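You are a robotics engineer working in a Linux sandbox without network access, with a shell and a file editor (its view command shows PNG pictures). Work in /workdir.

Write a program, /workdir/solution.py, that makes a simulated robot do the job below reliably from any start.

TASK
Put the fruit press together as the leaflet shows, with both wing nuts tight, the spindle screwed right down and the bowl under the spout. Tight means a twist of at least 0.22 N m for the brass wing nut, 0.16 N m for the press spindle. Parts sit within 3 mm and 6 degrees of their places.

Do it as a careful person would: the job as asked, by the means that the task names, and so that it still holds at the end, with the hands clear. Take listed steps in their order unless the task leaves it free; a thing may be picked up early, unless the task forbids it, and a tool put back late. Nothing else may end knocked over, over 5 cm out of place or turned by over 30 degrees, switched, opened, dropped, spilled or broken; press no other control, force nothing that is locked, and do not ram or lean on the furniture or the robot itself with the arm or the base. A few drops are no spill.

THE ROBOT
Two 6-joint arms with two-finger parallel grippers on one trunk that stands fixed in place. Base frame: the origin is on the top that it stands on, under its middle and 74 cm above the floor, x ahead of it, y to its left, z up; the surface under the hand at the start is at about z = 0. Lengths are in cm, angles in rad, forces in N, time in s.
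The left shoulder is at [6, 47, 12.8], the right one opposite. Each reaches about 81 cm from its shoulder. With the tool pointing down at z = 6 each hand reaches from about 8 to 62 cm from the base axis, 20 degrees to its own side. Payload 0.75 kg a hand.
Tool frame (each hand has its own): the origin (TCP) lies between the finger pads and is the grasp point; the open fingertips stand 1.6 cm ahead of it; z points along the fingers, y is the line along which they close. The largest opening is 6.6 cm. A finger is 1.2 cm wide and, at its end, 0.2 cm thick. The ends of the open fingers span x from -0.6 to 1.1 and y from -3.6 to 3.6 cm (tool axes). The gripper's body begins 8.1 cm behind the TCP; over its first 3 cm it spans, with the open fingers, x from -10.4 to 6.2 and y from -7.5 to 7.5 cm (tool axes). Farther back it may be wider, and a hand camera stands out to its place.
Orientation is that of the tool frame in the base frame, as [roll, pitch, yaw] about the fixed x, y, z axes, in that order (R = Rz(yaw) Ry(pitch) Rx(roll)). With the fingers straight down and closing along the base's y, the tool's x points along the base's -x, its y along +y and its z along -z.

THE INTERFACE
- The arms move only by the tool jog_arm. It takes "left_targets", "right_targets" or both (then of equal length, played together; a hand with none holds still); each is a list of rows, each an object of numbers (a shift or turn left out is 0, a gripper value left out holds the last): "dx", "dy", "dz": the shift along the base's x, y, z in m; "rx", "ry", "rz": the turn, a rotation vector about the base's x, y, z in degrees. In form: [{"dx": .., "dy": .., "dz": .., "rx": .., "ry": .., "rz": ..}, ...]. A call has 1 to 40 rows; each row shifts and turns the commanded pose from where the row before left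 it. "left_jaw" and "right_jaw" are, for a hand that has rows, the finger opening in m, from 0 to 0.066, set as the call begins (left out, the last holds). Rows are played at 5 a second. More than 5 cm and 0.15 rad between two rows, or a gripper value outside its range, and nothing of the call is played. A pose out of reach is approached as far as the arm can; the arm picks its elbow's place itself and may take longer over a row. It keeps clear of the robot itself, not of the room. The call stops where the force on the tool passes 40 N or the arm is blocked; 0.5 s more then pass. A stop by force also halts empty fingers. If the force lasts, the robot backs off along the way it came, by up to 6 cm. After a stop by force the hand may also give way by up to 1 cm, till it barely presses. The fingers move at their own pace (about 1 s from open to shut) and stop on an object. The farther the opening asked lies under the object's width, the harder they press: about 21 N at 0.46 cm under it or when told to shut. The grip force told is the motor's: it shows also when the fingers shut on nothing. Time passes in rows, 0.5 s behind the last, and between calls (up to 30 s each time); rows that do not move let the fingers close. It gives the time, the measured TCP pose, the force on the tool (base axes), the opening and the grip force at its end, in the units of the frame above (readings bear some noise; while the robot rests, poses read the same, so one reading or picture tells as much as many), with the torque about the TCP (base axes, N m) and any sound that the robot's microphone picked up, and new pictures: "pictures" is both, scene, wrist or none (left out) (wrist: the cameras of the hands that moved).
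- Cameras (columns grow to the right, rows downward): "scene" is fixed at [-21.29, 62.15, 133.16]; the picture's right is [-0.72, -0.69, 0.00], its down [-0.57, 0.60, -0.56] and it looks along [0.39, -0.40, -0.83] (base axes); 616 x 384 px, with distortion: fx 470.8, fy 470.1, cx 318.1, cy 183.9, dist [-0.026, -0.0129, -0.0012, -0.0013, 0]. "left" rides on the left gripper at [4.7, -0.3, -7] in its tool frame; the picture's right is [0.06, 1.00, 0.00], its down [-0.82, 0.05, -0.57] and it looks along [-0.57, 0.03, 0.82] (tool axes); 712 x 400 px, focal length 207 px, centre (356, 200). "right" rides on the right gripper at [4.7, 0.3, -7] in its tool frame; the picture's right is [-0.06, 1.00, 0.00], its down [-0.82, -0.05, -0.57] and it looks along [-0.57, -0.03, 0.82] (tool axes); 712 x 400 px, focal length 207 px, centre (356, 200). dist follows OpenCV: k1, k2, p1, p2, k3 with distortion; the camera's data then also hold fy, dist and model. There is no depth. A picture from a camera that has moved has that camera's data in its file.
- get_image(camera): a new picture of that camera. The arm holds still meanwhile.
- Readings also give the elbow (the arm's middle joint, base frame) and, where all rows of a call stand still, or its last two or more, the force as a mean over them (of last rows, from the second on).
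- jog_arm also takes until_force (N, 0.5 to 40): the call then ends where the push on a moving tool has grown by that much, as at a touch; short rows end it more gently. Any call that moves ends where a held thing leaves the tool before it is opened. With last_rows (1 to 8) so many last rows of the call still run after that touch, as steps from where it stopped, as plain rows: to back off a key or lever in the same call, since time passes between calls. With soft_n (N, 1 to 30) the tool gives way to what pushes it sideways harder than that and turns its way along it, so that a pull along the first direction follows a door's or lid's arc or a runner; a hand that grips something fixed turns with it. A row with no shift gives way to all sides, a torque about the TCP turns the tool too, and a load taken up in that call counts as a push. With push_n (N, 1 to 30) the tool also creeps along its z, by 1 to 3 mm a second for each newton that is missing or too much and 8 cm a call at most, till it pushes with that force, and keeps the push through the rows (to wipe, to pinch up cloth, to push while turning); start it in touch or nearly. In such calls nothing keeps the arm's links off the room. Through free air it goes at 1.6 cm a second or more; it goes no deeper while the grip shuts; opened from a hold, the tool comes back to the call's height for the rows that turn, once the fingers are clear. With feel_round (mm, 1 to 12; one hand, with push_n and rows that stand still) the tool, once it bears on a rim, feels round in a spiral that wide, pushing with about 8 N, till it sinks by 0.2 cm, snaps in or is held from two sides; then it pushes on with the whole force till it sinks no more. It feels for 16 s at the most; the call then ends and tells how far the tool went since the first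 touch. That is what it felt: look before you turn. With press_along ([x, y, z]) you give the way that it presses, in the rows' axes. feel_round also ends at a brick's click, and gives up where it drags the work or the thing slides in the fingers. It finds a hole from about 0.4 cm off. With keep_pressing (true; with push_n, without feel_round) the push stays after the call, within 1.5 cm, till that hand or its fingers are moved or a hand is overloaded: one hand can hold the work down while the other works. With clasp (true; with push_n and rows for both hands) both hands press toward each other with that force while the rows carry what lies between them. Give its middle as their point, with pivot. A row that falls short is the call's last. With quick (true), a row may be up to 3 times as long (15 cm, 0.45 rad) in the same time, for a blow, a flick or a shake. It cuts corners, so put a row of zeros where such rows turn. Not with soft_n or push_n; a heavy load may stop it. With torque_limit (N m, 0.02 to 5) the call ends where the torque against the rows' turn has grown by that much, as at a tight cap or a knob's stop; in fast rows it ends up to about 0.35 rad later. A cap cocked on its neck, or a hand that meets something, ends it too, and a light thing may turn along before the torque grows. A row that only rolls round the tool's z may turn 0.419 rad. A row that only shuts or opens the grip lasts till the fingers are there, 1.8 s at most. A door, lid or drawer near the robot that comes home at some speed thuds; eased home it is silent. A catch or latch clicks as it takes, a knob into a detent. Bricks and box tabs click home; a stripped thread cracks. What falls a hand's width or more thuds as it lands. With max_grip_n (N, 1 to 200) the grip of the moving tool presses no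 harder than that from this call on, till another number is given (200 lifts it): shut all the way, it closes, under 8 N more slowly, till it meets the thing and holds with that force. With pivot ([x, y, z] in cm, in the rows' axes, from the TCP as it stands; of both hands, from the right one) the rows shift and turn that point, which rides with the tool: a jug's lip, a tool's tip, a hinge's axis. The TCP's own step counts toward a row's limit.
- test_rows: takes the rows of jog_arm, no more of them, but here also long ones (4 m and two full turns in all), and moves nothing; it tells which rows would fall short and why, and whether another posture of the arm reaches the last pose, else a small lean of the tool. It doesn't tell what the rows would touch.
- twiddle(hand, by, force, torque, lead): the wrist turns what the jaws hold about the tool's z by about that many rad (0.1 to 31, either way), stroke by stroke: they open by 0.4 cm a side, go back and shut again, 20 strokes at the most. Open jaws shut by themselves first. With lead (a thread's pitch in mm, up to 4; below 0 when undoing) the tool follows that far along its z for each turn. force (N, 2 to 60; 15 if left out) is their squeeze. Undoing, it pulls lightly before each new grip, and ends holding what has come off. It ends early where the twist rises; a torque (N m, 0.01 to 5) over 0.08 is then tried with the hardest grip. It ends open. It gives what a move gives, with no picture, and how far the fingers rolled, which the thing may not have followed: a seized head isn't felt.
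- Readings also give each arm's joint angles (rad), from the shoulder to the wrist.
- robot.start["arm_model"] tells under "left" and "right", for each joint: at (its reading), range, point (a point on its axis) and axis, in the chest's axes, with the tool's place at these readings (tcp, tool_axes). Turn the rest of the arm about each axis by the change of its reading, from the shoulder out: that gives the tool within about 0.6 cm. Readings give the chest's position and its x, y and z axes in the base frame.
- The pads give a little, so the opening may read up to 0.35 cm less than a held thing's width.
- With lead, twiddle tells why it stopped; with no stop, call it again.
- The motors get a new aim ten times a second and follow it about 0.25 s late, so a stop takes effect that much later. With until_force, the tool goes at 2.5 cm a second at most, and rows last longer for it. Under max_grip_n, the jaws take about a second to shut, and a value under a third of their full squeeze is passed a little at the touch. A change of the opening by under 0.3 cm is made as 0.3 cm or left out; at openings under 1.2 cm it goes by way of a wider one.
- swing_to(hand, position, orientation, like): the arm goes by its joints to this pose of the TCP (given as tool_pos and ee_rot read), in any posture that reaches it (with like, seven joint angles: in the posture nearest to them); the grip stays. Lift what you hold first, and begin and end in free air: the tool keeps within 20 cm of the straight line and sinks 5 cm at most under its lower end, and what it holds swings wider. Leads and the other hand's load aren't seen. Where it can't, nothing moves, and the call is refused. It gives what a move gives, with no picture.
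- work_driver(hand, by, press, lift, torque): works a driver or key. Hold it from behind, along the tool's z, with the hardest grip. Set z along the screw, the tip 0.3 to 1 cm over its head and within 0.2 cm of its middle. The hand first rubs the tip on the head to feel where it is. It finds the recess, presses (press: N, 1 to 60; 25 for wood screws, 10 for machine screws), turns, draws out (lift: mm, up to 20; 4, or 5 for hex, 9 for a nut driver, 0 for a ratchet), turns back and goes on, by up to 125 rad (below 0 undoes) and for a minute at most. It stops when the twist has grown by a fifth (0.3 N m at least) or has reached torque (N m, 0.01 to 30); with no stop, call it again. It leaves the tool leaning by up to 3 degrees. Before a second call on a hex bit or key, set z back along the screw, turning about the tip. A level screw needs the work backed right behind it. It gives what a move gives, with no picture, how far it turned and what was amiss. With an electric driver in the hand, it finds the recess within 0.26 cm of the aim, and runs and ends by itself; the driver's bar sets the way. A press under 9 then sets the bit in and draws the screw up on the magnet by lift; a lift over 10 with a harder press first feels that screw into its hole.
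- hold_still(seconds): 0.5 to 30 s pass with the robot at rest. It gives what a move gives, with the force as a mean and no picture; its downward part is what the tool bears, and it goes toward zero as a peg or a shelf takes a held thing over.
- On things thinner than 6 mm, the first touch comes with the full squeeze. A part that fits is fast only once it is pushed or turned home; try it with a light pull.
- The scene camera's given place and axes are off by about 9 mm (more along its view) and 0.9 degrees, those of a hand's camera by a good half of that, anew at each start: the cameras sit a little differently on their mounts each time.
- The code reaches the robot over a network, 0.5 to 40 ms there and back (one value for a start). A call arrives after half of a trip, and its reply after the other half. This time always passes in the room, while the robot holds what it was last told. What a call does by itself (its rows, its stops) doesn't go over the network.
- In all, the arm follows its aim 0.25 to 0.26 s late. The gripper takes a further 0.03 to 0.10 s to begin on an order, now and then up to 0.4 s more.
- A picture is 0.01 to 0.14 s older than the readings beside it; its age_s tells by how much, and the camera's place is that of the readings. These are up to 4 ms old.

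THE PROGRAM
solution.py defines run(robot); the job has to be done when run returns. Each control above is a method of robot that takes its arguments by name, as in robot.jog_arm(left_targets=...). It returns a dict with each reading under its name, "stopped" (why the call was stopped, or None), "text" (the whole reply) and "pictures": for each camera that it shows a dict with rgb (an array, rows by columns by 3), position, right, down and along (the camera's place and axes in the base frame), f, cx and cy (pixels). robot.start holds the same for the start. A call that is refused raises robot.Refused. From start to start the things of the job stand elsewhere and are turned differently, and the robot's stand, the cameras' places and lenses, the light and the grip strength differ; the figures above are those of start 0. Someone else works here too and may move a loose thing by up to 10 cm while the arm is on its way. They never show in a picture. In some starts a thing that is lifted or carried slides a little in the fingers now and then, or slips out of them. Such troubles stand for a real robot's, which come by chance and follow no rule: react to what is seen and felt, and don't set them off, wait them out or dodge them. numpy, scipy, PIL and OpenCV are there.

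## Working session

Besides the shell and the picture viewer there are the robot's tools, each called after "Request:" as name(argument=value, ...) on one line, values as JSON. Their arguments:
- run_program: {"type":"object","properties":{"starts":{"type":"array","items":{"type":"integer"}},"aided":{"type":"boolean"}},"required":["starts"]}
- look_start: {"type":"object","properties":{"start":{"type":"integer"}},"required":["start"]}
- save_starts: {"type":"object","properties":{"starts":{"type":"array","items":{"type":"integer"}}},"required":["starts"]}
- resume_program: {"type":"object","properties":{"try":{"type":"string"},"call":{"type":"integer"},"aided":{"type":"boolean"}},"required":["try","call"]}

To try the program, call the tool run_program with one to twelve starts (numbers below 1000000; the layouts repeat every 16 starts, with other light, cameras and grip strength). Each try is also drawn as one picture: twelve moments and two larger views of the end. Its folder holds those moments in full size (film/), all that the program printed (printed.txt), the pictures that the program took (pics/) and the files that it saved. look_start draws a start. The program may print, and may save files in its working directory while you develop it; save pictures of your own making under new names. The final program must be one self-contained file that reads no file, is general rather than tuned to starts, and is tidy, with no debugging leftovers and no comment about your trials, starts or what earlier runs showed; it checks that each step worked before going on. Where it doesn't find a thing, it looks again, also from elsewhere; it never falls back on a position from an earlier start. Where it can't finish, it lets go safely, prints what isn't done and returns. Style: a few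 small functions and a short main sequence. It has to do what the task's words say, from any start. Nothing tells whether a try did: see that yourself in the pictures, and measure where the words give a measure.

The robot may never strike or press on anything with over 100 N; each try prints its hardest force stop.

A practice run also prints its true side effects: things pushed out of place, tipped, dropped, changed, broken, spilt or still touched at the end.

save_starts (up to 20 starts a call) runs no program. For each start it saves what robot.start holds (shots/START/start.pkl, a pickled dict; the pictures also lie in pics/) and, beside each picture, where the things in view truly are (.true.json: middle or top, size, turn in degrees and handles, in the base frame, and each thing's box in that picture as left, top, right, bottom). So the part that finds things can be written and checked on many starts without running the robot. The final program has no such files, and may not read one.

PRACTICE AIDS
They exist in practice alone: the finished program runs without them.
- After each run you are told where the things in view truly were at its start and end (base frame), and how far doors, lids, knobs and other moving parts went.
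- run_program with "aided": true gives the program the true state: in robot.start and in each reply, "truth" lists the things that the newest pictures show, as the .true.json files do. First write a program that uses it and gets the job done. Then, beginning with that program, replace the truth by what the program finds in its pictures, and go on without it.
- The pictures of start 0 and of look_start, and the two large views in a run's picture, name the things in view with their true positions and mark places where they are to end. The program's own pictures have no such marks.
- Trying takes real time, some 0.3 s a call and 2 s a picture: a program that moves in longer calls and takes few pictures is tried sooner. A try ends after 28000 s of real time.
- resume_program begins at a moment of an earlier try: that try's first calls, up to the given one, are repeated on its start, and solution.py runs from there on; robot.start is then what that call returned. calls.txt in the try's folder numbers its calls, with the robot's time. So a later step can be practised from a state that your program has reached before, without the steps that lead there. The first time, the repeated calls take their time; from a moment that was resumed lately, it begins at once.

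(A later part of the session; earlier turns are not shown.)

```bash
cd /workdir; sed -n 1130,1560p solution.py
```

```text
    plate=grips((0, 0, 1.8), range(0, 360, 15), 3.14, 5.4),
    block=grips((0, 0, 0.5), range(0, 360, 90), 4.6, 6.4),
    stave=grips((0, 0, 6), (90, 270), 1.2, 2.6, ease=19) + grips((0, 0, 6.3), (0, 180), 4.4, 5.2, cost=1.5, ease=19)
    + grips((0, 1.1, 6), (90, 270), 1.2, 2.6, (0, 180), cost=0.7, ease=19),
    hoop=grips((7.28, 0, 0.75), (90, 270), 1.15, 2.8, range(0, 360, 45), TILTS[:4]),
    beam=grips((0, 0, 0.25), (0, 180), 3, 4.8) + grips((3, 0, 0.25), (0, 180), 3, 4.8, (0, 180), cost=1.5),
    nut=grips((0, 0, 0.25), (0, 180), 1.84, 3.4, tilts=TILTS[:7], ease=18)
    + grips((0, 0, 0.9), (90, 270), 4.46, 5.7, tilts=(-24, -16, *TILTS[:4]), cost=5),
    spindle=grips((0, 0, 5.1), (0, 180), 2.2, 3.8)
    + grips((-0.9, 0, 0.3), (180,), 1.4, 2.6, (0, 180), (-8, 0, 10, 20, 28, 36), 0, LYING, 28)
    + grips((-0.9, 0, 0.3), (0,), 1.4, 2.6, (0, 180), (8, 0, -10, -20, -28, -36), 0.5, LYING, -28)
    + sum((grips((2.2, y, 0.4), (90, 270), 1.2, 2.6, (0, 180), (-10, 5, 20), 4, LYING) for y in (-2.2, 2.2)), []),
    bowl=grips((0, 0, 1.4), range(0, 360, 15), 5.5, 6.6))
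PINCHES = grips((7.03, 0, 0.7), (90, 270), 1.55, 4.2, range(0, 360, 45), TILTS[:7])
LIFT = dict(grid=2, plate=2, block=1.5, stave=3, hoop=2, beam=3.8, nut=1.2, spindle=1.5, bowl=0.5)
DEEPER = dict(spindle=0.3)  # a round shank is safe only well between the fingers, their tips on the table
BACK = 2.8
Fall = namedtuple('Fall', 'rest righted grips')


def grounded(shape, T):
    """How a shape stands on the table over the origin when it is turned as in T."""
    corners = put(T, shape.corners)
    return pose([*(corners.min(0) + corners.max(0))[:2] / -2, -corners[:, 2].min()]) @ T


def tipped(kind, deg, yaw):
    """How a thing, turned by yaw, stands on the table when it is tipped by so many degrees toward x."""
    return grounded(SHAPES[kind], turn('y', deg) @ turn('z', yaw))


def fall(kind, deg, yaw, heights, width, opening, left=0):
    """A way to lie fallen over, the pose from which the thing stands again, and its grips at heights along it.

    The steep grips at the first height swing it up; the others only carry it."""
    rest = tipped(kind, deg, yaw)
    z = max(0.15, put(rest, SHAPES[kind].corners)[:, 2].max() - 1.8)
    found = [grips((put(rest, (0, 0, height))[0], 0, z), (0, 180), width, opening, rest=rest, ease=40, cost=0.3 * k,
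                   tilts=(0, 12, 24) + (42, 48, 52, 56) * (k == 0)) for k, height in enumerate(heights)]
    return Fall(rest, tipped(kind, left, yaw), sum(found, []))


def rolled(deg, left, lows, width, opening):
    """A way for the beam to lie rolled over, the pose from which it rolls back, and its grips at the points lows."""
    rest = tipped('beam', deg, 90)
    found = [grips(low, (90, 270), width, opening, rest=rest, tilts=(0, 12, 24)) for low in lows]
    return Fall(rest, tipped('beam', left, 90), sum(found, []))


def on_edge():
    """The hoop on its edge, the pose from which it sinks flat, and its grips on the sides that are uppermost."""
    rest = tipped('hoop', 90, 0)
    found = grips((0, 0, 14.4), (90, 270), 1.7, 3.2, (-45, 0, 45), (-32, -16, 0, 16, 32), rest=rest, best=0, ease=40)
    return Fall(rest, tipped('hoop', 28, 0), found)


FALLS = dict(hoop=[on_edge()],
             beam=[rolled(90, 45, [(-0.43, y, 1.6) for y in (-2.6, 2.6)], 1.35, 2.6),
                   rolled(180, 125, [(0, 0, 1.1)], 3, 3.9)],
             stave=[fall('stave', 90, 0, (6, 4, 1.5, 7.2), 4.4, 5.6), fall('stave', 90, 90, (6, 4, 1, 7.2), 1.2, 2.6)],
             block=[fall('block', 90, 0, [1.4], 4.6, 6)],
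             nut=[fall('nut', 90, 90, [1.55], 4.46, 5.7), fall('nut', 126, 90, [1.55], 4.46, 5.7, 28)])


def headroom(room, thing):
    """How high a thing has to be lifted to come free: one that lies aslant may be hooked on something."""
    depth = -room.gap(put(thing.T, part_points(thing.shape))).min() if 0.05 < abs(thing.T[2, 2]) < 0.97 else 0
    return np.clip(depth + 0.5, LIFT[thing.kind], 8)


def effort(room, arm, lift, poses, chosen):
    """What it costs to hold a part at each pose (rows) by each chosen grip (columns); inf where it can't be done."""
    cost = np.full((len(poses), len(chosen)), np.inf)
    for k, grip in enumerate(chosen):
        tools = np.array(poses) @ grip.T
        q = arm.solve(np.stack([tools, at(z=lift) @ tools, tools @ at(z=-BACK)]))
        ok = reachable(q, 0.3).all(0) & (tools[:, 2, 2] < 0.05)
        if ok.any():
            q = q[:, ok]
            gap = [clearance(room, arm, row, grip.opening) for row in q]
            strain = np.clip(span(q).max(0) - REACH + 3, 0, 3) ** 2 / 6 + np.clip(abs(q[0, :, 5]) - 1.9, 0, 1)
            crowding = 2 * np.clip(1 - np.minimum(gap[1], gap[2]) / 1.5, 0, 1) ** 2
            cost[ok, k] = np.where(np.min(gap, 0) > 0.1, strain + crowding + cramp(arm, q[0]), np.inf)
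    return cost


def stopovers(room, shape, rest, yaws):
    """Poses on the table in front of the robot in which a thing can be set down with room round it."""
    free = cv2.distanceTransform((room.layers[..., 0] <= 0).astype(np.uint8), cv2.DIST_L2, 5) * room.CELL
    spots, pts, found = np.mgrid[12:50:1.5, -39:40:1.5].reshape(2, -1).T, part_points(shape), []
    for yaw in yaws:
        gap = free[room.cells(spots[:, None] + put(at(yaw=yaw) @ rest, pts)[:, :2])].min(1)
        merit = [np.minimum(gap, 7) - 0.12 * np.hypot(*((spots - (22, y)) * (1, 2)).T) for y in (0, -15, 15, -30, 30)]
        best = {np.where(gap > 1.5, m, -99).argmax() for m in merit}
        found += [at(*spots[k], 0, yaw) @ rest for k in best if gap[k] > 1.5]
    return found


def hops(room, arms, thing, chosen, goals, stops, shunned):
    """The cheapest way to one of the goals, by way of stops: its cost and its first arm, grip and pose's index."""
    cost = np.block([[effort(room, arm, lift, poses, chosen) for arm in arms]
                     for lift, poses in ((headroom(room, thing), [thing.T]), (LIFT[thing.kind], goals + stops))])
    extra = np.array([4 + grip.cost + sum(1.5 * (g.width == grip.width) + 3 * (abs(g.T - grip.T)[:3, :3].max() < 0.3)
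                                          for a, g in shunned if a is arm) for arm in arms for grip in chosen])
    total, before = dijkstra([(row + cost + extra).min(1) for row in cost], indices=0, return_predecessors=True)
    k = 1 + total[1:1 + len(goals)].argmin()
    best = total[k]
    while before[k] > 0:
        k = before[k]
    option = (cost[0] + cost[k] + extra).argmin()
    return best, arms[option // len(chosen)], chosen[option % len(chosen)], k - 1


PROD_TURNS = np.array([aimed((0, 0, 0), yaw, tilt) @ turn('z', roll) @ at(z=-1.5) for yaw in range(0, 360, 20)
                       for tilt in (0, 15, 30, 45) for roll in (0, 90, 180, 270)[:4 if tilt else 1]])


def prod(rooms, arm, tips):
    """The cost and the tool poses of the easiest way to lead the shut fingertips through points, each in its room."""
    tools = np.array([pose(tip) for tip in tips]) @ PROD_TURNS[:, None]
    tools = tools[reachable(arm.solve(tools), 0.5).all(1)]
    for k, room in enumerate(rooms):
        tools = tools[clearance(room, arm, arm.solve(tools[:, k]), 0) > 0.15]
    q = arm.solve(tools[:, 1])
    cost = 0.2 * abs(q[:, 5]) + 4 * (1 + tools[:, 1, 2, 2]) + cramp(arm, q)
    return (cost.min(), tools[cost.argmin()]) if len(tools) else (np.inf, None)


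def shoves(crowded, room, arms, thing):
    """Ways to push a thing toward an open spot that an arm reaches well: the cost, the arm and the tool's poses.

    The crowded room has the thing in it."""
    pts, middle = put(thing.T, part_points(thing.shape)), thing.middle
    ground = pts[:, 2].min()
    free = cv2.dilate((room.layers[..., 0] < ground + 0.4).astype(np.uint8), np.ones((7, 7), np.uint8))
    free = cv2.distanceTransform(free, cv2.DIST_L2, 5) * room.CELL
    unpropped = pts[free[room.cells(pts)] > 0.5]
    for heading, length in itertools.product(range(0, 360, 15), (3, 7)):
        way = put(at(yaw=heading), (1, 0, 0))
        gaps = free[room.cells(unpropped + np.arange(1, length + 1)[:, None, None] * way)].min(1, initial=8)
        behind, end = middle + way * (((pts - middle) @ way).min() - 1.1), middle + length * way
        far = min(np.linalg.norm((end - arm.shoulder)[:2]) for arm in arms)
        worth = min(gaps[-1], 8) - 1.5 * max(far - 54, 0) - 0.1 * np.linalg.norm(end - (25, 0, 0))
        tips = [(*(behind + on * way)[:2], ground + up)
                for on, up in ((0, 4.5), (0, 0.8), (length / 2, 0.8), (length + 1, 0.8))]
        for arm in arms if gaps.all() else ():
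            cost, tools = prod((crowded, crowded, room, room), arm, tips)
            yield cost - worth, arm, tools


# ---------------------------------------------------------------- the work bench: looking, taking, setting down

SURVEY = (((24, 53, 30), 15, 0), ((43, 52, 29), 0, 8), ((38, 30, 30), -25, 12), ((14, 28, 30), -50, 0),
          ((16, 8, 29), -10, 15), ((28, 12, 30), -55, 15), ((38, 20, 29), -85, 20))
SECOND_SURVEY = (((20, 16, 30), -30, 22), ((24, 26, 32), -65, 25), ((36, 8, 30), -35, 14), ((46, 28, 30), -10, 24),
                 ((42, 50, 30), 45, 20), ((22, 50, 32), 70, 20), ((12, 22, 32), -110, 0), ((30, 40, 34), -15, -8))
KINDS = ('staves', 'stand', 'grid', 'plate', 'block', 'hoop', 'beam', 'nut', 'nut', 'bowl', 'spindle')
PRESS_PLAY = (0.3, 0.3, 0.3, 0.008, 0.008, 0.008)
NEW_GRASP = np.array([0.1, 0.1, 0.15, 0.02, 0.012, 0.02])
SLID_GRASP = np.array([0.03, 0.03, 0.6, 0.02, 0.08, 0.02])
ANY_GRASP = np.array([0.5, 0.15, 0.5, 0.06, 0.1, 0.04])


class Bench:
    def __init__(self, robot):
        self.link = Link(robot)
        self.arms = [Arm(self.link, name) for name in ('left', 'right')]
        self.things, self.press, self.extent = [], None, None

    def all(self, kind):
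        return [thing for thing in self.things if thing.kind == kind]

    def others(self, *without):
        return [thing for thing in self.things if thing not in without and thing.kind not in ('mast', 'leaflet')]

    def bodies(self, *without):
        return [thing.body for thing in self.others(*without)]

    def room(self, *without):
        return Room([thing.body for thing in self.things if thing not in without], self.extent)

    def home(self, arm):
        return aimed((24, arm.side * 49, 30), 0)

    def tour(self, stops):
        """Pictures from high above everything, by one arm after the other."""
        views = []
        for arm in self.arms:
            arm.sweep([arm.solve(self.home(arm))], jaw=6.6)
        for arm in self.arms:
            for (x, y, z), yaw, tilt in stops:
                arm.sweep([arm.solve(aimed((x, arm.side * y, z), arm.side * yaw, tilt))], hold=2, pictures='wrist')
                views.append(arm.view())
            arm.sweep([arm.solve(self.home(arm))])
        return views

    def locate(self, views):
        """Learn the arms' errors and the places of things from views; returns what wasn't found."""
        for arm in self.arms:
            fit_mount(arm, [view for view in views if view.arm is arm][:4])
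        self.press = Thing('press', find_press(self.arms, views))
        self.things, missing = [self.press], list(KINDS)
        if self.press.T is None or calibrate(self.arms, views, self.things, (12, 8, 6, 4, 3)) < 0.45:
            return ['press']
        self.extent = table_extent(views)
        for _ in range(2):
            chart = Chart(views, (-4, self.extent[0, 1]), self.extent[1])
            for kind in list(missing):
                thing = find(kind, chart, self.things)
                if thing:
                    self.things.append(thing)
                    missing.remove(kind)
            calibrate(self.arms, views, self.things, (8, 5, 3, 3))
            if not missing:
                self.things.append(Thing('leaflet', find_leaflet(chart)))
                break
        return missing

    def survey(self):
        """Look over the table, a second time from elsewhere if something is missing."""
        views = self.tour(SURVEY)
        missing = self.locate(views) and self.locate(views + self.tour(SECOND_SURVEY))
        if missing:
            raise Mishap('not found: ' + ', '.join(missing))
        rack = self.all('staves')[0]
        self.things.remove(rack)
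        self.things += [Thing('rack', rack.T), Thing('mast', UPRIGHT)]
        self.things += [Thing('stave', rack.T @ slot) for slot in SLOTS]

    def overlook(self, p, spare=None):
        """Pictures of a point's surroundings from above, from as many sides as the arms reach.

        Those of the press are lined up with it."""
        views = []
        for arm in self.arms:
            away = np.degrees(np.arctan2(*(p - arm.shoulder)[1::-1]))
            for side in (-1, 1):
                poses = [aimed(put(at(*p[:2], 0, away), (-back, 8 * side, 28)), away - 20 * side, tilt)
                         for back, tilt in ((6, 0), (10, 12), (16, 25))]
                q = arm.solve(np.array(poses))
                good = reachable(q, 0.5) & (clearance(self.room(spare), arm, q, 6.6) > 1.5)
                if good.any():
                    self.travel(arm, poses[good.argmax()], spare, 6.6)
                    views.append(arm.look())
        for view in views if self.press.covers(p) else ():
            view.T = self.press.T @ inv(self.sight(view)) @ view.T
        return views

    def refit(self, thing, views):
        """The pose of a thing that is still on the press, perhaps leaning, or back in its holder; else None."""
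        middle, others = pose(thing.middle), self.bodies(thing)
        leaning = [middle @ at(yaw=yaw) @ turn('x', lean) @ at(yaw=-yaw) @ inv(middle) @ thing.T
                   for lean in (20, 40) for yaw in range(0, 360, 45)]
        cocked = [thing.origin @ at(z=abs(lean) / 25) @ turn('x', lean) for lean in (0, -10, 10, -22, 22)]
        for holder, guesses, play in [(self.press, [thing.T], PROPPED), (self.all('rack')[0], cocked, IN_SLOT),
                                      (self.all('stand')[0], [thing.origin], ROLLED), (self.press, leaning, PROPPED)]:
            if holder.covers(guesses[0][:3, 3]):
                T, support = best_fit(views, thing.shape, guesses, play, others)
                if support > 0.42 and believed(views, thing.kind, T, support, others):
                    return T
        return None

    def seek(self, thing, views, xs, ys):
        """The pose of a thing that lies anyhow on the table, the press's board or the rack, or None."""
        falls, others = [fall.rest for fall in FALLS.get(thing.kind, ())], self.others(thing)
        for base in (None, self.press, *self.all('rack')):
            level = LEVELS[base.kind][0] if base else 0
            chart = Chart(views, xs, ys, 0.3, self.bodies(thing), level)
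            found = find(thing.kind, chart, others, falls, others, base)
            if found:
                return found.T
        return None

    def trace(self, thing, views):
        """The pose of a thing that has come to rest at any slant near where it was last seen, or None."""
        views, others = nearest(views, thing.middle * (1, 1, 0.3), 8), self.bodies(thing)
        guesses = hunt(thing.shape, views, [other.body for other in self.things if other is not thing], thing.middle)
        T, support = max((fit(views, thing.shape, guess, PROPPED, others) for guess in guesses),
                         key=lambda found: found[1] + 0.2 * min(0, put(found[0], thing.shape.corners)[:, 2].min()))
        if thing.kind in REVERSIBLE and T[2, 2] < 0:
            T = T @ at(z=2 * thing.shape.corners[:, 2].mean()) @ turn('x', 180)
        return T if believed(views, thing.kind, T, support, others, 0.45) else None

    def relocate(self, thing):
        """Look for a thing round where it was last seen, then all over the table."""
        views, (x, y, _) = self.overlook(thing.middle, thing), thing.middle
        T = self.refit(thing, views)
        if T is None:
            T = self.seek(thing, views, (x - 24, x + 24), (y - 24, y + 24))
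        for stops in (SURVEY, SECOND_SURVEY):
            if T is None:
                self.go_home(thing)
                views += self.tour(stops)
                T = self.seek(thing, views, (-4, self.extent[0, 1]), self.extent[1])
        if T is None:
            T = self.trace(thing, views)
        if T is None:
            raise Mishap(f'the {thing.kind} is lost')
        thing.T = T

    def go_home(self, spare=None, but=None):
        for arm in self.arms:
            if arm is not but and np.linalg.norm((arm.tool - self.home(arm))[:3, 3]) > 6:
                self.go(arm, self.home(arm), spare)

    def travel(self, arm, T, spare=None, jaw=None):
        """Bring the tool to T by a way that touches nothing (but spare), the other arm out of the way."""
        self.go_home(spare, arm)
        self.go(arm, T, spare, jaw)

    def allows(self, arm, q):
        """Whether the arm can take a posture, and has room for it though its part may have turned in the fingers."""
        turned = arm.held and np.linalg.norm(step_of(arm.grip.T @ arm.grasp)[3:]) > 0.15
        return reachable(q, -0.5) and not (turned and clearance(self.room(arm.held), arm, q[None], arm.width)[0] < 0)

    def go(self, arm, T, spare=None, jaw=None):
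        load = put(arm.grasp, part_points(arm.held.shape)) if arm.held else None
        goal, room = arm.solve(T), self.room(arm.held, spare)
        for _ in range(3):
            legs = self.allows(arm, goal) and route(room, arm, goal, max(arm.width, jaw or 0), load)
            if not legs:
                raise Mishap('no free way')
            starts = [arm.q] + [q for q, _ in legs]
            path = [arm.spaced([a, b], np.clip(1.6 * gap, 0.7, 4)) for a, (b, gap) in zip(starts, legs)]
            stopped = arm.play(np.vstack(path), jaw=jaw)
            if stopped != FELL_SHORT:
                break
            if span(arm.q) > REACH:
                arm.play([arm.q + [0, -0.2, 0.4, 0, -0.2, 0]])
        self.check(stopped)

    def check(self, stopped):
        if stopped:
            raise Mishap(stopped)

    def spot(self, arm, thing, seen=None):
        """Look at a thing from near by, where it may just have been seen, and correct its pose.

        Returns how it appears from here."""
        view, lean = arm.look(), 0.03 if thing.kind == 'spindle' or 0.05 < thing.T[2, 2] < 0.99 else 0.008
        guesses, reaches = ([thing.T], (16, 10, 6, 3, 3)) if seen is None else ([thing.T, seen], (8, 5, 3, 3))
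        T, support = best_fit([view], thing.shape, guesses, (1, 1, 0.15, lean, lean, 0.2), self.bodies(thing), reaches)
        if support < 0.35:
            raise Gone(f'the {thing.kind} is not where it was')
        thing.T = on_table(thing.T, [*(T - thing.T)[:2, 3], step_of(T @ inv(thing.T))[5]])
        return T

    def take(self, arm, thing, grip):
        """Grasp a thing and lift it clear."""
        starts = [thing.T @ grip.T @ at(z=-back) for back in (8, 6, 4, BACK)]
        q = arm.solve(np.array(starts))
        roomy = reachable(q) & (clearance(self.room(), arm, q, 6.6) > 0.8)
        self.travel(arm, starts[roomy.argmax() if roomy.any() else -1], jaw=6.6 if roomy.any() else grip.opening)
        seen = self.spot(arm, thing)
        self.check(arm.slide(seen @ grip.T @ at(z=-BACK), 1.2, jaw=grip.opening, hold=3))
        seen = self.spot(arm, thing, seen)
        T = at(z=max(0, ((thing.T - seen) @ grip.T)[2, 3]) - DEEPER.get(thing.kind, 0)) @ seen @ grip.T
        arm.settle(T @ at(z=0.2 - BACK), within=0.1)
        arrived = not arm.slide(T @ at(z=-0.4), 0.6) and arm.settle(T, within=0.1, tries=3) < 0.5
        if arm.force[2] > 8:
            arm.slide(at(z=0.15) @ arm.tool)
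        if arrived:
            arm.play([], hold=1, jaw=0)
            arm.play([], hold=2)
        if not -0.5 < arm.width - grip.width < 0.3:
            arm.play([], hold=4, jaw=grip.opening)
            arm.slide(T @ at(z=-BACK))
            raise Mishap(f'the fingers missed the {thing.kind}')
        off = step_of(inv(arm.tool @ pose(PAD)) @ seen @ grip.T @ pose(PAD))
        arm.grasp = pose(PAD) @ nudge(off * [1, 0, 1, 0, 1, 0]) @ inv(grip.T @ pose(PAD))
        arm.held, arm.grip, thing.origin = thing, grip, thing.T
        self.check(arm.slide(at(z=headroom(self.room(thing), thing)) @ T, 0.6))
        self.inspect(arm, NEW_GRASP)

    def inspect(self, arm, play=NEW_GRASP / 5):
        """Look how the held thing sits in the fingers, where it may have slid; returns the view."""
        view, tool, thing = arm.look(), arm.tool, arm.held
        pads = tool @ pose(PAD) @ spin(1, np.arctan2(-tool[2, 0], -tool[2, 2]))

        def attempt(sigma, doubt, drop=0.0, pitch=0.0, yaw=0.0):
            guess = pads @ nudge([0, 0, drop, 0, pitch, yaw]) @ inv(pads) @ tool @ arm.grasp
            reaches = (14, 9, 5, 3, 3) if doubt else (6, 4, 3)
            T, support = fit([view], thing.shape, guess, sigma, self.bodies(thing), pads, reaches)
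            return T, support - doubt

        fits = [attempt(play, 0), attempt(SLID_GRASP, 0.03), attempt(SLID_GRASP, 0.03, 0.7)]
        fits.append(attempt(ANY_GRASP, 0.1, 0.3))
        if max(support for _, support in fits) < 0.42:
            fits += [attempt(ANY_GRASP, 0.1, 0, *turned) for turned in itertools.product((-0.25, 0, 0.25), repeat=2)]
        T, support = max(fits, key=lambda found: found[1])
        if support < 0.25 or not arm.holds:
            raise Mishap(f'the {thing.kind} is not in the fingers as it should be')
        arm.grasp, thing.T = inv(tool) @ T, T
        return view

    def sight(self, view):
        """Where the press appears in a view, which shows the small errors of the arm's present posture."""
        T, support = fit([view], self.press.shape, self.press.T, PRESS_PLAY, self.bodies(self.press),
                         self.press.T @ at(z=10), (10, 6, 3, 3))
        view.arm.sightings.append(T if support > 0.3 else self.press.T)
        return view.arm.sightings[-1]

    def consensus(self, arm, place):
        """The pose of the press that an arm's last two sightings and all its earlier ones agree on, round a place."""
        near = self.press.T @ pose(place[:3, 3])
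        steps = [step_of(inv(near) @ T @ pose(place[:3, 3])) for T in arm.sightings]
        return near @ nudge(np.median([*steps[-2:], np.median(steps, 0)], 0)) @ pose(-place[:3, 3])

    def hover(self, arm, goal, tries=4):
        """Line the held thing up with a pose."""
        T, foot = goal @ inv(arm.grasp), arm.grasp[:3, 3]
        if not self.allows(arm, arm.solve(T)):
            raise Mishap('out of reach')
        if np.linalg.norm(put(arm.tool, foot) - put(T, foot)) > 0.3:
            self.check(arm.slide(T, 0.5))
        arm.settle(T, foot, tries=tries, lever=max(3, arm.held.shape.corners[:, 0].max()))

    def lower(self, arm, T, heights, lag=0.35):
        """Bring the held thing straight down to T by way of these heights over it; False if it sticks."""
        for height in heights:
            if (arm.tool @ arm.grasp - T)[2, 3] > height + 0.12:
                self.check(arm.slide(at(z=height) @ T @ inv(arm.grasp), 0.3))
            if (arm.tool @ arm.grasp - T)[2, 3] > max(height, 0) + lag:
                return False
        return True

    def release(self, arm, opening=None):
        """Open the fingers and draw them back."""
        arm.held.T, arm.held = arm.tool @ arm.grasp, None
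        arm.play([], hold=5, jaw=opening or arm.grip.opening)
        self.check(arm.slide(arm.tool @ at(z=-BACK), 0.7))
```

```bash
cd /workdir; sed -n 1560,1945p solution.py
```

```text
        self.check(arm.slide(arm.tool @ at(z=-BACK), 0.7))

    def set_down(self, arm, T, look=True):
        """Put the held thing on the table. One that is let go leaning has to be found anew."""
        thing = arm.held
        self.travel(arm, at(z=2) @ T @ inv(arm.grasp))
        if look:
            self.inspect(arm)
        self.hover(arm, at(z=0.5 if look else 1.5) @ T, 1)
        self.lower(arm, T, [-0.1] if look else [0.9, 0.4, -0.1])
        self.release(arm)
        thing.T = T
        if 0.05 < abs(T[2, 2]) < 0.95:
            arm.slide(arm.tool @ at(z=-BACK), 0.7)
            self.relocate(thing)
        else:
            self.spot(arm, thing)

    def put_away(self, arm):
        """Put the held thing down where there is room; if need be where it came from, or turned as it hangs."""
        thing, room = arm.held, self.room(arm.held)
        proper, anyhow = (stopovers(room, thing.shape, rest, range(0, 360, 20))
                          for rest in (RESTS[thing.kind][0][0], grounded(thing.shape, thing.T)))
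        tips = put(inv(arm.grasp), finger_points(arm.grip.opening))
        stops = [at(z=max(0, 0.2 - put(T, tips)[:, 2].min())) @ T for T in (*proper, thing.origin, *anyhow)]
        cost = effort(room, arm, 2, stops, [arm.grip._replace(T=inv(arm.grasp))])[:, 0]
        cost += [np.linalg.norm((T @ inv(arm.grasp) - arm.tool)[:3]) / 20 for T in stops]
        cost += [0] * len(proper) + [5 + 10 * (0.05 < thing.origin[2, 2] < 0.97)] + [8] * len(anyhow)
        for k in cost.argsort()[:min(3, np.isfinite(cost).sum())]:
            try:
                return self.set_down(arm, stops[k], look=k == cost.argmin())
            except Mishap:
                if not (arm.held and arm.holds):
                    raise
        raise Mishap(f'there is no room for the {thing.kind}')

    def shove(self, thing):
        """Push a thing that can't be grasped where it lies into the open."""
        ways = shoves(self.room(), self.room(thing), self.arms, thing)
        _, arm, tools = min(ways, key=lambda way: way[0], default=(0, None, None))
        if tools is None or self.press.covers(thing.middle) and thing.middle[2] > FLOOR:
            raise Beyond(f'the {thing.kind} is out of reach')
        self.travel(arm, tools[0], jaw=0)
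        arm.settle(tools[0], within=0.1)
        if arm.reach(tools[1], 0.6):
            arm.slide(tools[-1], 0.6)
        self.check(arm.slide(at(z=4) @ arm.tool))
        self.relocate(thing)

    def recover(self, thing):
        """After a mishap: empty the hands and find the thing again."""
        for arm in self.arms:
            if arm.held:
                arm.play([], hold=3)
                thing.T = arm.tool @ arm.grasp
                if arm.holds:
                    try:
                        return self.put_away(arm)
                    except Mishap:
                        pass
                arm.held = None
                arm.slide(at(z=2) @ arm.tool)
        self.relocate(thing)

    def measure(self, arm, thing, guesses, play=(0.4, 0.4, 0.4, 0.06, 0.06, 0.1)):
        """Look at a thing on the press; its pose and the guesses at it are in the press's frame."""
        view = arm.look()
        seen = self.sight(view)
        T, support = best_fit([view], thing.shape, seen @ np.array(guesses), play, self.bodies(thing), (12, 8, 5, 3, 3))
        if support < 0.3:
            raise Gone(f'the {thing.kind} is not where it was put')
        thing.T = self.press.T @ inv(seen) @ T
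        return inv(seen) @ T


# ---------------------------------------------------------------- the job

ENTRY = dict(grid=1.4, plate=0, block=0, stave=1.4, hoop=1.4, beam=2.75, nut=0.6, spindle=0.45, bowl=0)
SHORT = dict(hoop=0.8)
HOPELESS = 32
LOOSE = dict(grid=0.15, plate=0.2, block=0.2, bowl=0.2)  # how far off they may lie, as nothing holds them
PECKS = ((0, 0), (0, 0), (0.12, 0), (-0.12, 0), (0, 0.1), (0, -0.1), (0.24, 0), (-0.24, 0),
         (0.12, 0.1), (-0.12, -0.1), (0.12, -0.1), (-0.12, 0.1), (0.36, 0), (-0.36, 0))
Thread = namedtuple('Thread', 'seat pitch hub fork depth play torque')
THREADS = dict(nut=Thread(17.86, 0.125, 0.92, 0.9, 0.55, 45, 0.22), spindle=Thread(14.2, 0.8, 1.1, 6.2, 1.1, 32, 0.16))


def caught(arm):
    """Start the held part in its thread with a small turn; a light pull tells whether it has taken."""
    arm.slide(at(z=-0.4) @ arm.tool, 0.3)
    arm.slide(at(z=-0.1) @ arm.tool @ arm.grasp @ at(yaw=-6) @ inv(arm.grasp), 0.5)
    start = arm.tool[2, 3]
    for pulls in range(1, 9):
        stopped = arm.tug(0.6)
        if arm.tool[2, 3] - start > 0.35:
            return False
        if stopped or arm.force[2] < -10:
            break
    if not stopped:
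        arm.tug(0.6 - 0.6 * pulls)
    return True


def seat(bench, arm, goal):
    """Put the held part in its place on the press, pecking round about for a place that holds it closely."""
    kind = arm.held.kind
    entry, short = ENTRY[kind], SHORT.get(kind, 0)
    above = at(-2.8, 0, 0.6) @ goal if kind == 'bowl' else at(z=max(LIFT[kind], entry + 1)) @ goal
    heights = [entry - 0.6] * (entry - short > 1) + [short or -0.15] * (1 + (kind == 'spindle'))
    bench.travel(arm, bench.press.T @ above @ inv(arm.grasp))
    bench.hover(arm, bench.sight(bench.inspect(arm)) @ above, 1)
    bench.sight(bench.inspect(arm))
    seen = bench.consensus(arm, goal)
    for k, peck in enumerate([(0, 0)] * 5 if kind in LOOSE else PECKS):
        T = seen @ pose(put(at(yaw=yaw_of(goal @ inv(arm.grasp))), (*peck, 0))) @ goal
        bench.hover(arm, at(z=(0 if kind in LOOSE and k else entry) + 0.35) @ T)
        if bench.lower(arm, T, (0.15, 0.1) if kind in LOOSE else heights, 0.5 if kind == 'nut' else 0.35):
            off = np.linalg.norm((arm.tool @ arm.grasp - T)[:2, 3])
            if off < 0.1 + 0.03 * k if kind in LOOSE else kind not in THREADS or caught(arm):
                return bench.release(arm, arm.width + 0.7 if short else None)
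        bench.check(arm.slide(at(z=0.6) @ arm.tool, 0.4))
        bench.inspect(arm)
    raise Mishap(f'the {kind} does not go in')


def seat_beam(bench, arm, goal):
    """Thread the beam on the studs. It hides them, so the press is sighted from both sides first."""
    above, offsets = at(z=LIFT['beam']) @ goal, []
    for x in (-5, 5):
        T = bench.press.T @ at(x) @ above @ inv(arm.grasp)
        if reachable(arm.solve(T)):
            bench.travel(arm, T)
            offsets.append(step_of(inv(bench.press.T) @ bench.sight(bench.inspect(arm))))
    seen = bench.press.T @ nudge(np.mean(offsets or [np.zeros(6)], 0))
    for x, y in PECKS:
        T = seen @ goal @ at(x, y)
        bench.hover(arm, at(z=ENTRY['beam'] + 0.8) @ T, 2)
        bench.inspect(arm)
        bench.hover(arm, at(z=ENTRY['beam'] + 0.45) @ T)
        bench.lower(arm, T, [ENTRY['beam'] - 0.5])
        for swing in (0.8, 1.6, 2.4, 0):
            bench.inspect(arm, SLID_GRASP)
            holes = put(arm.held.T, [(POST, 0, 0), (-POST, 0, 0)])
            depth = STUD_TOP - put(inv(seen), holes)[:, 2]
            if depth.min() > 0.25:
                for height in (1.4, 0.6, -0.1):
                    bench.lower(arm, seen @ goal, [height])
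                    bench.inspect(arm, SLID_GRASP)
                return bench.release(arm)
            if np.ptp(depth) < 0.4 or not swing:
                break
            stud = pose(holes[depth.argmax()])
            way = np.array([at(z=-down, yaw=side * swing) for down, side in ((0.05, 1), (0.15, -1), (0.2, 0))])
            bench.check(arm.sweep(arm.solve(stud @ way @ inv(stud) @ arm.tool), 0.08))
        bench.check(arm.slide(at(z=LIFT['beam'] + 1) @ T @ inv(arm.grasp), 0.4))
    raise Mishap('the beam does not go on')


def nearest_seat(bench, thing, place):
    return min((bench.press.T @ T for T in place), key=lambda T: abs(step_of(inv(T) @ thing.T)[5]))


def sits(bench, thing, place):
    """Whether a part is well within the play that its place allows; a screwed one may be down to its seat."""
    goal = Thing(thing.kind, nearest_seat(bench, thing, place))
    off, turned = thing.middle - goal.middle, step_of(inv(goal.T) @ thing.T)[3:]
    askew = np.linalg.norm(turned[:2] if len(place) > 8 else turned)
    sunk = place[0][2, 3] - THREADS[thing.kind].seat if thing.kind in THREADS else 0
    aside, lean = (LOOSE[thing.kind], 0.09) if thing.kind in LOOSE else (0.7, 0.15)
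    return np.hypot(*off[:2]) < aside and -0.3 - sunk < off[2] < 0.3 and askew < lean


def look_into_basket(bench, hoop):
    """How far the hoop lies off the middle, and the way to the stave that leans in most, if any does."""
    views, leaning = bench.overlook(hoop.middle), {}
    hoop.T, _ = fit(views, hoop.shape, hoop.T, (0.4, 0.4, 0.2, 0.02, 0.02, 0.05), bench.bodies(hoop))
    for stave in bench.all('stave'):
        foot = (inv(bench.press.T) @ stave.T)[:2, 3]
        upright = bench.press.T @ at(*foot, FLOOR, np.degrees(np.arctan2(*foot[::-1])))
        T, _ = best_fit(views, stave.shape, [upright @ turn('y', -lean) for lean in (0, 3.5, 6.5)],
                        (0.1, 0.1, 0.05, 0.01, 0.03, 0.01), bench.bodies(stave), (5, 3, 3))
        leaning[put(inv(upright) @ T, (0, 0, 8))[0]] = unit(foot)
    return (inv(bench.press.T) @ hoop.T)[:2, 3], leaning[min(leaning)] if min(leaning) < -0.42 else None


def pinch(bench, arm, grip, goal):
    """Pinch the hoop to a stave, which brings both to where they belong."""
    bench.travel(arm, bench.press.T @ goal @ grip.T @ at(z=-BACK), jaw=grip.opening)
    T = bench.sight(arm.look()) @ goal @ grip.T
    arm.settle(T @ at(z=0.2 - BACK), within=0.1)
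    bench.check(arm.slide(T @ at(z=-0.4), 0.6))
    arm.settle(T, tries=3)
    arm.play([], hold=5, jaw=0)
    arm.play([], hold=5, jaw=grip.opening)
    bench.check(arm.slide(T @ at(z=-BACK), 0.7))


def centre(bench, hoop, goal):
    """The hoop has play and drags the staves along: bring it to the middle, and them upright."""
    ways = unit(np.array([put(goal @ grip.T, PAD)[:2] for grip in PINCHES]))
    costs = np.vstack([effort(bench.room(hoop), arm, 2, [bench.press.T @ goal], PINCHES) for arm in bench.arms])
    costs += [grip.cost for grip in PINCHES]
    for _ in range(8):
        off, leaning = look_into_basket(bench, hoop)
        if np.hypot(*off) < 0.18 and leaning is None:
            return
        aptness = abs(ways @ unit(off)) if leaning is None else 2 * ways @ leaning
        i, j = np.unravel_index((costs - 20 * aptness).argmin(), costs.shape)
        pinch(bench, bench.arms[i], PINCHES[j], goal)
        costs[i, ways @ ways[j] > 0.9] += 2
    print('The hoop and the staves may not stand quite true.')


def plan(bench, thing, place, shunned=(), relays=True):
    """The cost, arm, grip and goal of a part's next move, and whether that goal is on the press."""
    room, kind = bench.room(thing), thing.kind
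    if kind in FALLS and thing.T[2, 2] < 0.7:
        return plan_righting(bench, room, thing, shunned)
    goals, stops = [bench.press.T @ at(z=SHORT.get(kind, 0)) @ T for T in place], []
    cost, arm, grip, k = hops(room, bench.arms, thing, GRIPS[kind], goals, stops, shunned)
    if cost > 8 and relays:
        rest, period, _ = RESTS[kind][0]
        stops = stopovers(room, thing.shape, rest, range(0, max(period, 15), 15))
        cost, arm, grip, k = hops(room, bench.arms, thing, GRIPS[kind], goals, stops, shunned)
    return cost, arm, grip, [*place, *stops][k], k < len(place)


def plan_righting(bench, room, thing, shunned):
    """The next move toward standing a fallen part up on the table."""
    likes = [thing.T @ at(yaw=yaw) for yaw in range(0, 360, RESTS[thing.kind][0][1])]
    fall, thing.T = max(itertools.product(FALLS[thing.kind], likes), key=lambda way: way[0].rest[2, :3] @ way[1][2, :3])
    goals, stops = (stopovers(room, thing.shape, rest, range(0, 360, 15)) for rest in (fall.righted, fall.rest))
    cost, arm, grip, k = hops(room, bench.arms, thing, fall.grips, goals, stops, shunned)
    return cost, arm, grip, [*goals, *stops][k], False


def move(bench, thing, place, shunned):
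    """Take a part one move on: to its place, or to the table where one grip can't do it."""
    cost, arm, grip, goal, last = plan(bench, thing, place, shunned)
    if cost > HOPELESS:
        bench.shove(thing)
        return shunned.clear()
    shunned.append((arm, grip))
    bench.take(arm, thing, grip)
    if last:
        (seat_beam if thing.kind == 'beam' else seat)(bench, arm, goal)
        bench.measure(arm, thing, [inv(bench.press.T) @ thing.T, goal])
    else:
        bench.set_down(arm, goal)
    shunned.pop()
    if last and not sits(bench, thing, place):
        bench.relocate(thing)


def install(bench, kind, place):
    """Bring a part to its place and screw it down if it has a thread, anew after a mishap."""
    thing = min((t for t in bench.all(kind) if not t.placed), key=lambda t: plan(bench, t, place, relays=False)[0])
    shunned = []
    for _ in range(14):
        try:
            if not sits(bench, thing, place):
                move(bench, thing, place, shunned)
            if sits(bench, thing, place):
                if kind in THREADS:
                    screw(bench, thing, place[0])
                elif kind == 'hoop':
                    centre(bench, thing, place[0])
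                elif kind not in LOOSE:
                    thing.T = nearest_seat(bench, thing, place)
                thing.placed = True
                return
        except Mishap as mishap:
            slipped, before = any(arm.held and not arm.holds for arm in bench.arms), thing.middle
            bench.recover(thing)
            moved = np.linalg.norm(thing.middle - before) > 1
            if isinstance(mishap, Beyond) and not moved:
                raise
            if slipped or isinstance(mishap, Gone) and moved:
                del shunned[-1:]
    raise Mishap(f'the {kind} could not be put in its place')


def hardest_first(bench, kind):
    """The places of a kind, those first that are the hardest to get at once the others are filled."""
    def cost(place):
        filled = [(SHAPES[kind], bench.press.T @ other[0]) for other in PLACES[kind] if other is not place]
        room = Room([thing.body for thing in bench.things if thing.kind != kind] + filled, bench.extent)
        return min((effort(room, arm, LIFT[kind], [bench.press.T @ T for T in place], GRIPS[kind])
                    + [grip.cost for grip in GRIPS[kind]]).min() for arm in bench.arms)

    return sorted(PLACES[kind], key=cost, reverse=True) if len(PLACES[kind]) > 1 else PLACES[kind]


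def fork(arm, thing):
    """The tool pose, as upright as the reach allows, with the open fingers astride a screwed part, and its tilt."""
    thread = THREADS[thing.kind]
    away = np.degrees(np.arctan2(*(thing.T[:3, 3] - arm.shoulder)[1::-1]))
    for tilt in range(0, 36, 2):
        rise = max(0, 1.4 * np.sin(np.radians(tilt)) + thread.depth - thread.fork + 0.35)
        centre = pose(put(thing.T, (0, 0, thread.fork + rise))) @ turn('z', away) @ turn('y', -tilt)
        tools = np.array([centre @ turn('z', yaw_of(thing.T) - away + flip) @ DOWN @ at(z=thread.depth - 1.54)
                          for flip in (0, 180)])
        q, back = arm.solve(tools), arm.solve(tools @ at(z=-BACK))
        if span(q).max() < REACH - 1 and span(back).max() < REACH - 0.3 and back[:, 4].max() < HIGH[4] - 0.04:
            return tools[np.where(q[:, 5] > LOW[5], q[:, 5], 9).argmin()], tilt
    return None, np.inf


def unhook(arm, T, opening):
    """Draw the fork back from T; where the part holds on to it, turn back farther and try again."""
    for k, back in enumerate((0.3, 0.8, 0.8)):
        arm.sweep([arm.q - [0, 0, 0, 0, 0, back]], jaw=opening + 1 + k)
        for height in (BACK / 2, BACK):
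            depth = put(inv(T), arm.tool[:3, 3])[2]
            if not arm.reach(arm.tool @ at(z=-max(height + depth, 0.3)), 1) and arm.force @ T[:3, 2] > 7:
                break
        else:
            return


def stroke(arm, thing, sink):
    """Set the fork on a screwed part and turn it on by up to half a turn, aiming lower by sink as it tends to climb.

    Returns whether the twist stopped it at once, and how far the fork climbed."""
    thread, (T, tilt) = THREADS[thing.kind], fork(arm, thing)
    opening = 2 * thread.hub + 0.3 + 1.7 * thread.depth * np.tan(np.radians(tilt))
    if abs(arm.solve(T) - arm.q)[5] > 0.3:
        arm.sweep([arm.solve(T @ at(z=-BACK))])
    arm.slide(T @ at(z=0.3 - BACK))
    arm.settle(T @ at(z=0.3 - BACK), within=0.15, tries=2)
    tight, climb = False, 0.0
    if arm.reach(T @ at(z=-1.2), 0.7) and arm.reach(T @ at(z=-0.2), 0.5):
        arm.settle(T, within=0.15, tries=2)
        arm.play([], hold=2, jaw=opening)
        start, end = arm.q, arm.solve(arm.tool @ at(z=sink))
        end[5] = min(start[5] + np.radians(225), 2.85)
        stopped = arm.sweep([end], torque_limit=thread.torque + 0.12)
        turned = max(0, np.degrees(arm.q[5] - start[5]) - thread.play)
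        tight, climb = 'torque' in (stopped or '') and turned < 20, -put(inv(T), arm.tool[:3, 3])[2]
        thing.T = thing.T @ at(z=-thread.pitch * turned / 360, yaw=-turned)
    unhook(arm, T, opening)
    return tight, climb


def screw(bench, thing, goal):
    """Turn a nut or the spindle down till, on its seat, the twist has stopped it at once twice running."""
    thread, stops, sink = THREADS[thing.kind], 0, 0.1
    arm = min(bench.arms, key=lambda arm: fork(arm, thing)[1])
    bench.travel(arm, fork(arm, thing)[0] @ at(z=-BACK), jaw=2 * thread.hub + 1.5)
    for _ in range(50):
        guesses = [inv(bench.press.T) @ thing.T @ at(yaw=yaw) for yaw in range(0, 180, 20)]
        found = bench.measure(arm, thing, guesses, (0.1, 0.1, 0.4, 0.01, 0.01, 0.3))
        thing.T = bench.press.T @ at(*goal[:2, 3], found[2, 3], yaw_of(found))
        if stops >= 2 and found[2, 3] < thread.seat + 0.25:
            return
        tight, climb = stroke(arm, thing, sink)
        stops, sink = (stops + 1) * tight, np.clip(sink + max(0.5 * (climb - 0.15), -0.12), 0, 0.5)
        arm.sweep([arm.solve(fork(arm, thing)[0] @ at(z=-BACK))])
    raise Mishap(f'the {thing.kind} does not get tight')


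def withdraw(bench):
    """Leave the hands empty and clear of the work."""
    for arm in bench.arms:
        try:
            if arm.held and arm.holds:
                bench.put_away(arm)
        except Mishap as mishap:
            print(f'The {arm.name} hand could not put its part away: {mishap}.')
    try:
        bench.go_home()
    except Mishap as mishap:
        print(f'The hands could not go home: {mishap}.')


def run(robot):
    bench, left = Bench(robot), list(PLACES)
    try:
        bench.survey()
        for kind in PLACES:
            for place in hardest_first(bench, kind):
                install(bench, kind, place)
            left.remove(kind)
    except Exception as trouble:
        print(f'Stopped: {trouble}. Not done: {", ".join(left)}.')
    withdraw(bench)
```

```bash
cd /workdir/dev; ls -lt | head -15; echo; grep -n "DEEPER\|SHORT" *.py | grep -v "^old" | head -20; echo; ls ../runs | tail -8; ls /tmp/*.py /tmp/*.txt /tmp/*.log 2>/dev/null | tail -20
```

```text
total 17720
-rw-r--r-- 1 agent agent     993 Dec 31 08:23 x4.py
-rw-r--r-- 1 agent agent      25 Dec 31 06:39 exp.py
drwxr-xr-x 2 agent agent    4096 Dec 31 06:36 __pycache__
-rw-r--r-- 1 agent agent   16274 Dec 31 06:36 sight.py
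-rw-r--r-- 1 agent agent     379 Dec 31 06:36 e2_.py
-rw-r--r-- 1 agent agent     278 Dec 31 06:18 st136.pkl
-rw-r--r-- 1 agent agent     716 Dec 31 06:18 x3.py
-rw-r--r-- 1 agent agent   15157 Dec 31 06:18 plan.py
-rw-r--r-- 1 agent agent   16024 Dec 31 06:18 job.py
-rw-r--r-- 1 agent agent   11638 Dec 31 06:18 arm.py
-rw-r--r-- 1 agent agent   20345 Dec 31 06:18 hands.py
-rw-r--r-- 1 agent agent    2903 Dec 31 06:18 e1_.py
-rw-r--r-- 1 agent agent    1286 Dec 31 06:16 x2.py
-rw-r--r-- 1 agent agent     284 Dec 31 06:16 x1.py

arm.py:11:FELL_SHORT = 'the arm fell short'
arm.py:171:                return reply['stopped'] or FELL_SHORT
hands.py:185:            if stopped != FELL_SHORT:
hands.py:218:        T = at(z=max(0, ((thing.T - seen) @ grip.T)[2, 3]) - DEEPER.get(thing.kind, 0)) @ seen @ grip.T
job.py:6:SHORT = dict(hoop=0.8)
job.py:36:    entry, short = ENTRY[kind], SHORT.get(kind, 0)
job.py:153:    goals, stops = [bench.press.T @ at(z=SHORT.get(kind, 0)) @ T for T in place], []
plan.py:146:DEEPER = dict(spindle=0.3)  # a round shank is safe only well between the fingers, their tips on the table

057_start144
057_start145
057_start146
057_start147
057_start148
057_start149
057_start150
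057_start151
/tmp/a.txt
/tmp/a0.txt
/tmp/a1.txt
/tmp/b.txt
/tmp/built.py
/tmp/e1.py
/tmp/new.txt
/tmp/old.txt
/tmp/p1.py
/tmp/p2.py
/tmp/plan_old.py
/tmp/q3.txt
/tmp/s.py
/tmp/sol.py
```

```bash
cd /workdir/dev; cat x4.py; echo; sed -n 205,240p hands.py; f=$(ls -d ../runs/054_start133); grep -n -i "hoop" $f/printed.txt | head -30; python x4.py 2>&1 | tail -90
```

```text
from replay import *
import sys
D.on=False
class A: pass
def look(run,n,side,c):
    v=View(picture(f'/workdir/runs/{run}/pics/{n}_{side}.png'))
    v.paint(np.array((-0.11,-0.25,4.9)))
    dark=(cv2.GaussianBlur(np.asarray(v.rgb,np.float32),(0,0),2).max(-1)<28).astype(np.uint8)
    dark=cv2.dilate(cv2.morphologyEx(dark,cv2.MORPH_OPEN,np.ones((15,15),np.uint8)),np.ones((9,9),np.uint8))
    v.blind=dark if dark.shape==v.blind.shape else dark.T
    P=at(*c); B=SHAPES['bowl']
    rng=np.random.default_rng(0); best=[]
    for k in range(40):
        G=v.T@nudge(rng.normal(0,1,6)*[.5,.5,.5,.04,.04,.04])@inv(v.T)@P
        T,s=fit([v],SHAPES['press'],G,(2,2,2,.08,.08,.08),[(B,G@at(MAT,0,BOARD))],v.T,(25,16,10,6,3,3)); best.append((s,T))
    s,T=max(best,key=lambda b:b[0])
    Tb,sb=fit([v],B,T@at(MAT,0,BOARD),(0.4,0.4,0.4,0.06,0.06,0.1),[(SHAPES['press'],T)],reaches=(12,8,5,3,3))
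    print(run,round(s,2),round(sb,2),(inv(T)@Tb)[:3,3].round(2))
look('057_start142',1204,'left',(41,10))

            raise Gone(f'the {thing.kind} is not where it was')
        thing.T = on_table(thing.T, [*(T - thing.T)[:2, 3], step_of(T @ inv(thing.T))[5]])
        return T

    def take(self, arm, thing, grip):
        """Grasp a thing and lift it clear."""
        starts = [thing.T @ grip.T @ at(z=-back) for back in (8, 6, 4, BACK)]
        q = arm.solve(np.array(starts))
        roomy = reachable(q) & (clearance(self.room(), arm, q, 6.6) > 0.8)
        self.travel(arm, starts[roomy.argmax() if roomy.any() else -1], jaw=6.6 if roomy.any() else grip.opening)
        seen = self.spot(arm, thing)
        self.check(arm.slide(seen @ grip.T @ at(z=-BACK), 1.2, jaw=grip.opening, hold=3))
        seen = self.spot(arm, thing, seen)
        T = at(z=max(0, ((thing.T - seen) @ grip.T)[2, 3]) - DEEPER.get(thing.kind, 0)) @ seen @ grip.T
        arm.settle(T @ at(z=0.2 - BACK), within=0.1)
        arrived = not arm.slide(T @ at(z=-0.4), 0.6) and arm.settle(T, within=0.1, tries=3) < 0.5
        note('at grasp', change(T, arm.tool), arm.force)  # dev
        if arm.force[2] > 8:
            arm.slide(at(z=0.15) @ arm.tool)
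        if arrived:
            arm.play([], hold=1, jaw=0)
            arm.play([], hold=2)
        note('width', arm.width)  # dev
        if not -0.5 < arm.width - grip.width < 0.3:
            arm.play([], hold=4, jaw=grip.opening)
            arm.slide(T @ at(z=-BACK))
            raise Mishap(f'the fingers missed the {thing.kind}')
        off = step_of(inv(arm.tool @ pose(PAD)) @ seen @ grip.T @ pose(PAD))
        arm.grasp = pose(PAD) @ nudge(off * [1, 0, 1, 0, 1, 0]) @ inv(grip.T @ pose(PAD))
        arm.held, arm.grip, thing.origin = thing, grip, thing.T
        self.check(arm.slide(at(z=headroom(self.room(thing), thing)) @ T, 0.6))
        self.inspect(arm, NEW_GRASP)

    def inspect(self, arm, play=NEW_GRASP / 5):
        """Look how the held thing sits in the fingers, where it may have slid; returns the view."""
        view, tool, thing = arm.look(), arm.tool, arm.held
057_start142 0.35 0.58 [-12.61  -0.02   1.48]
```

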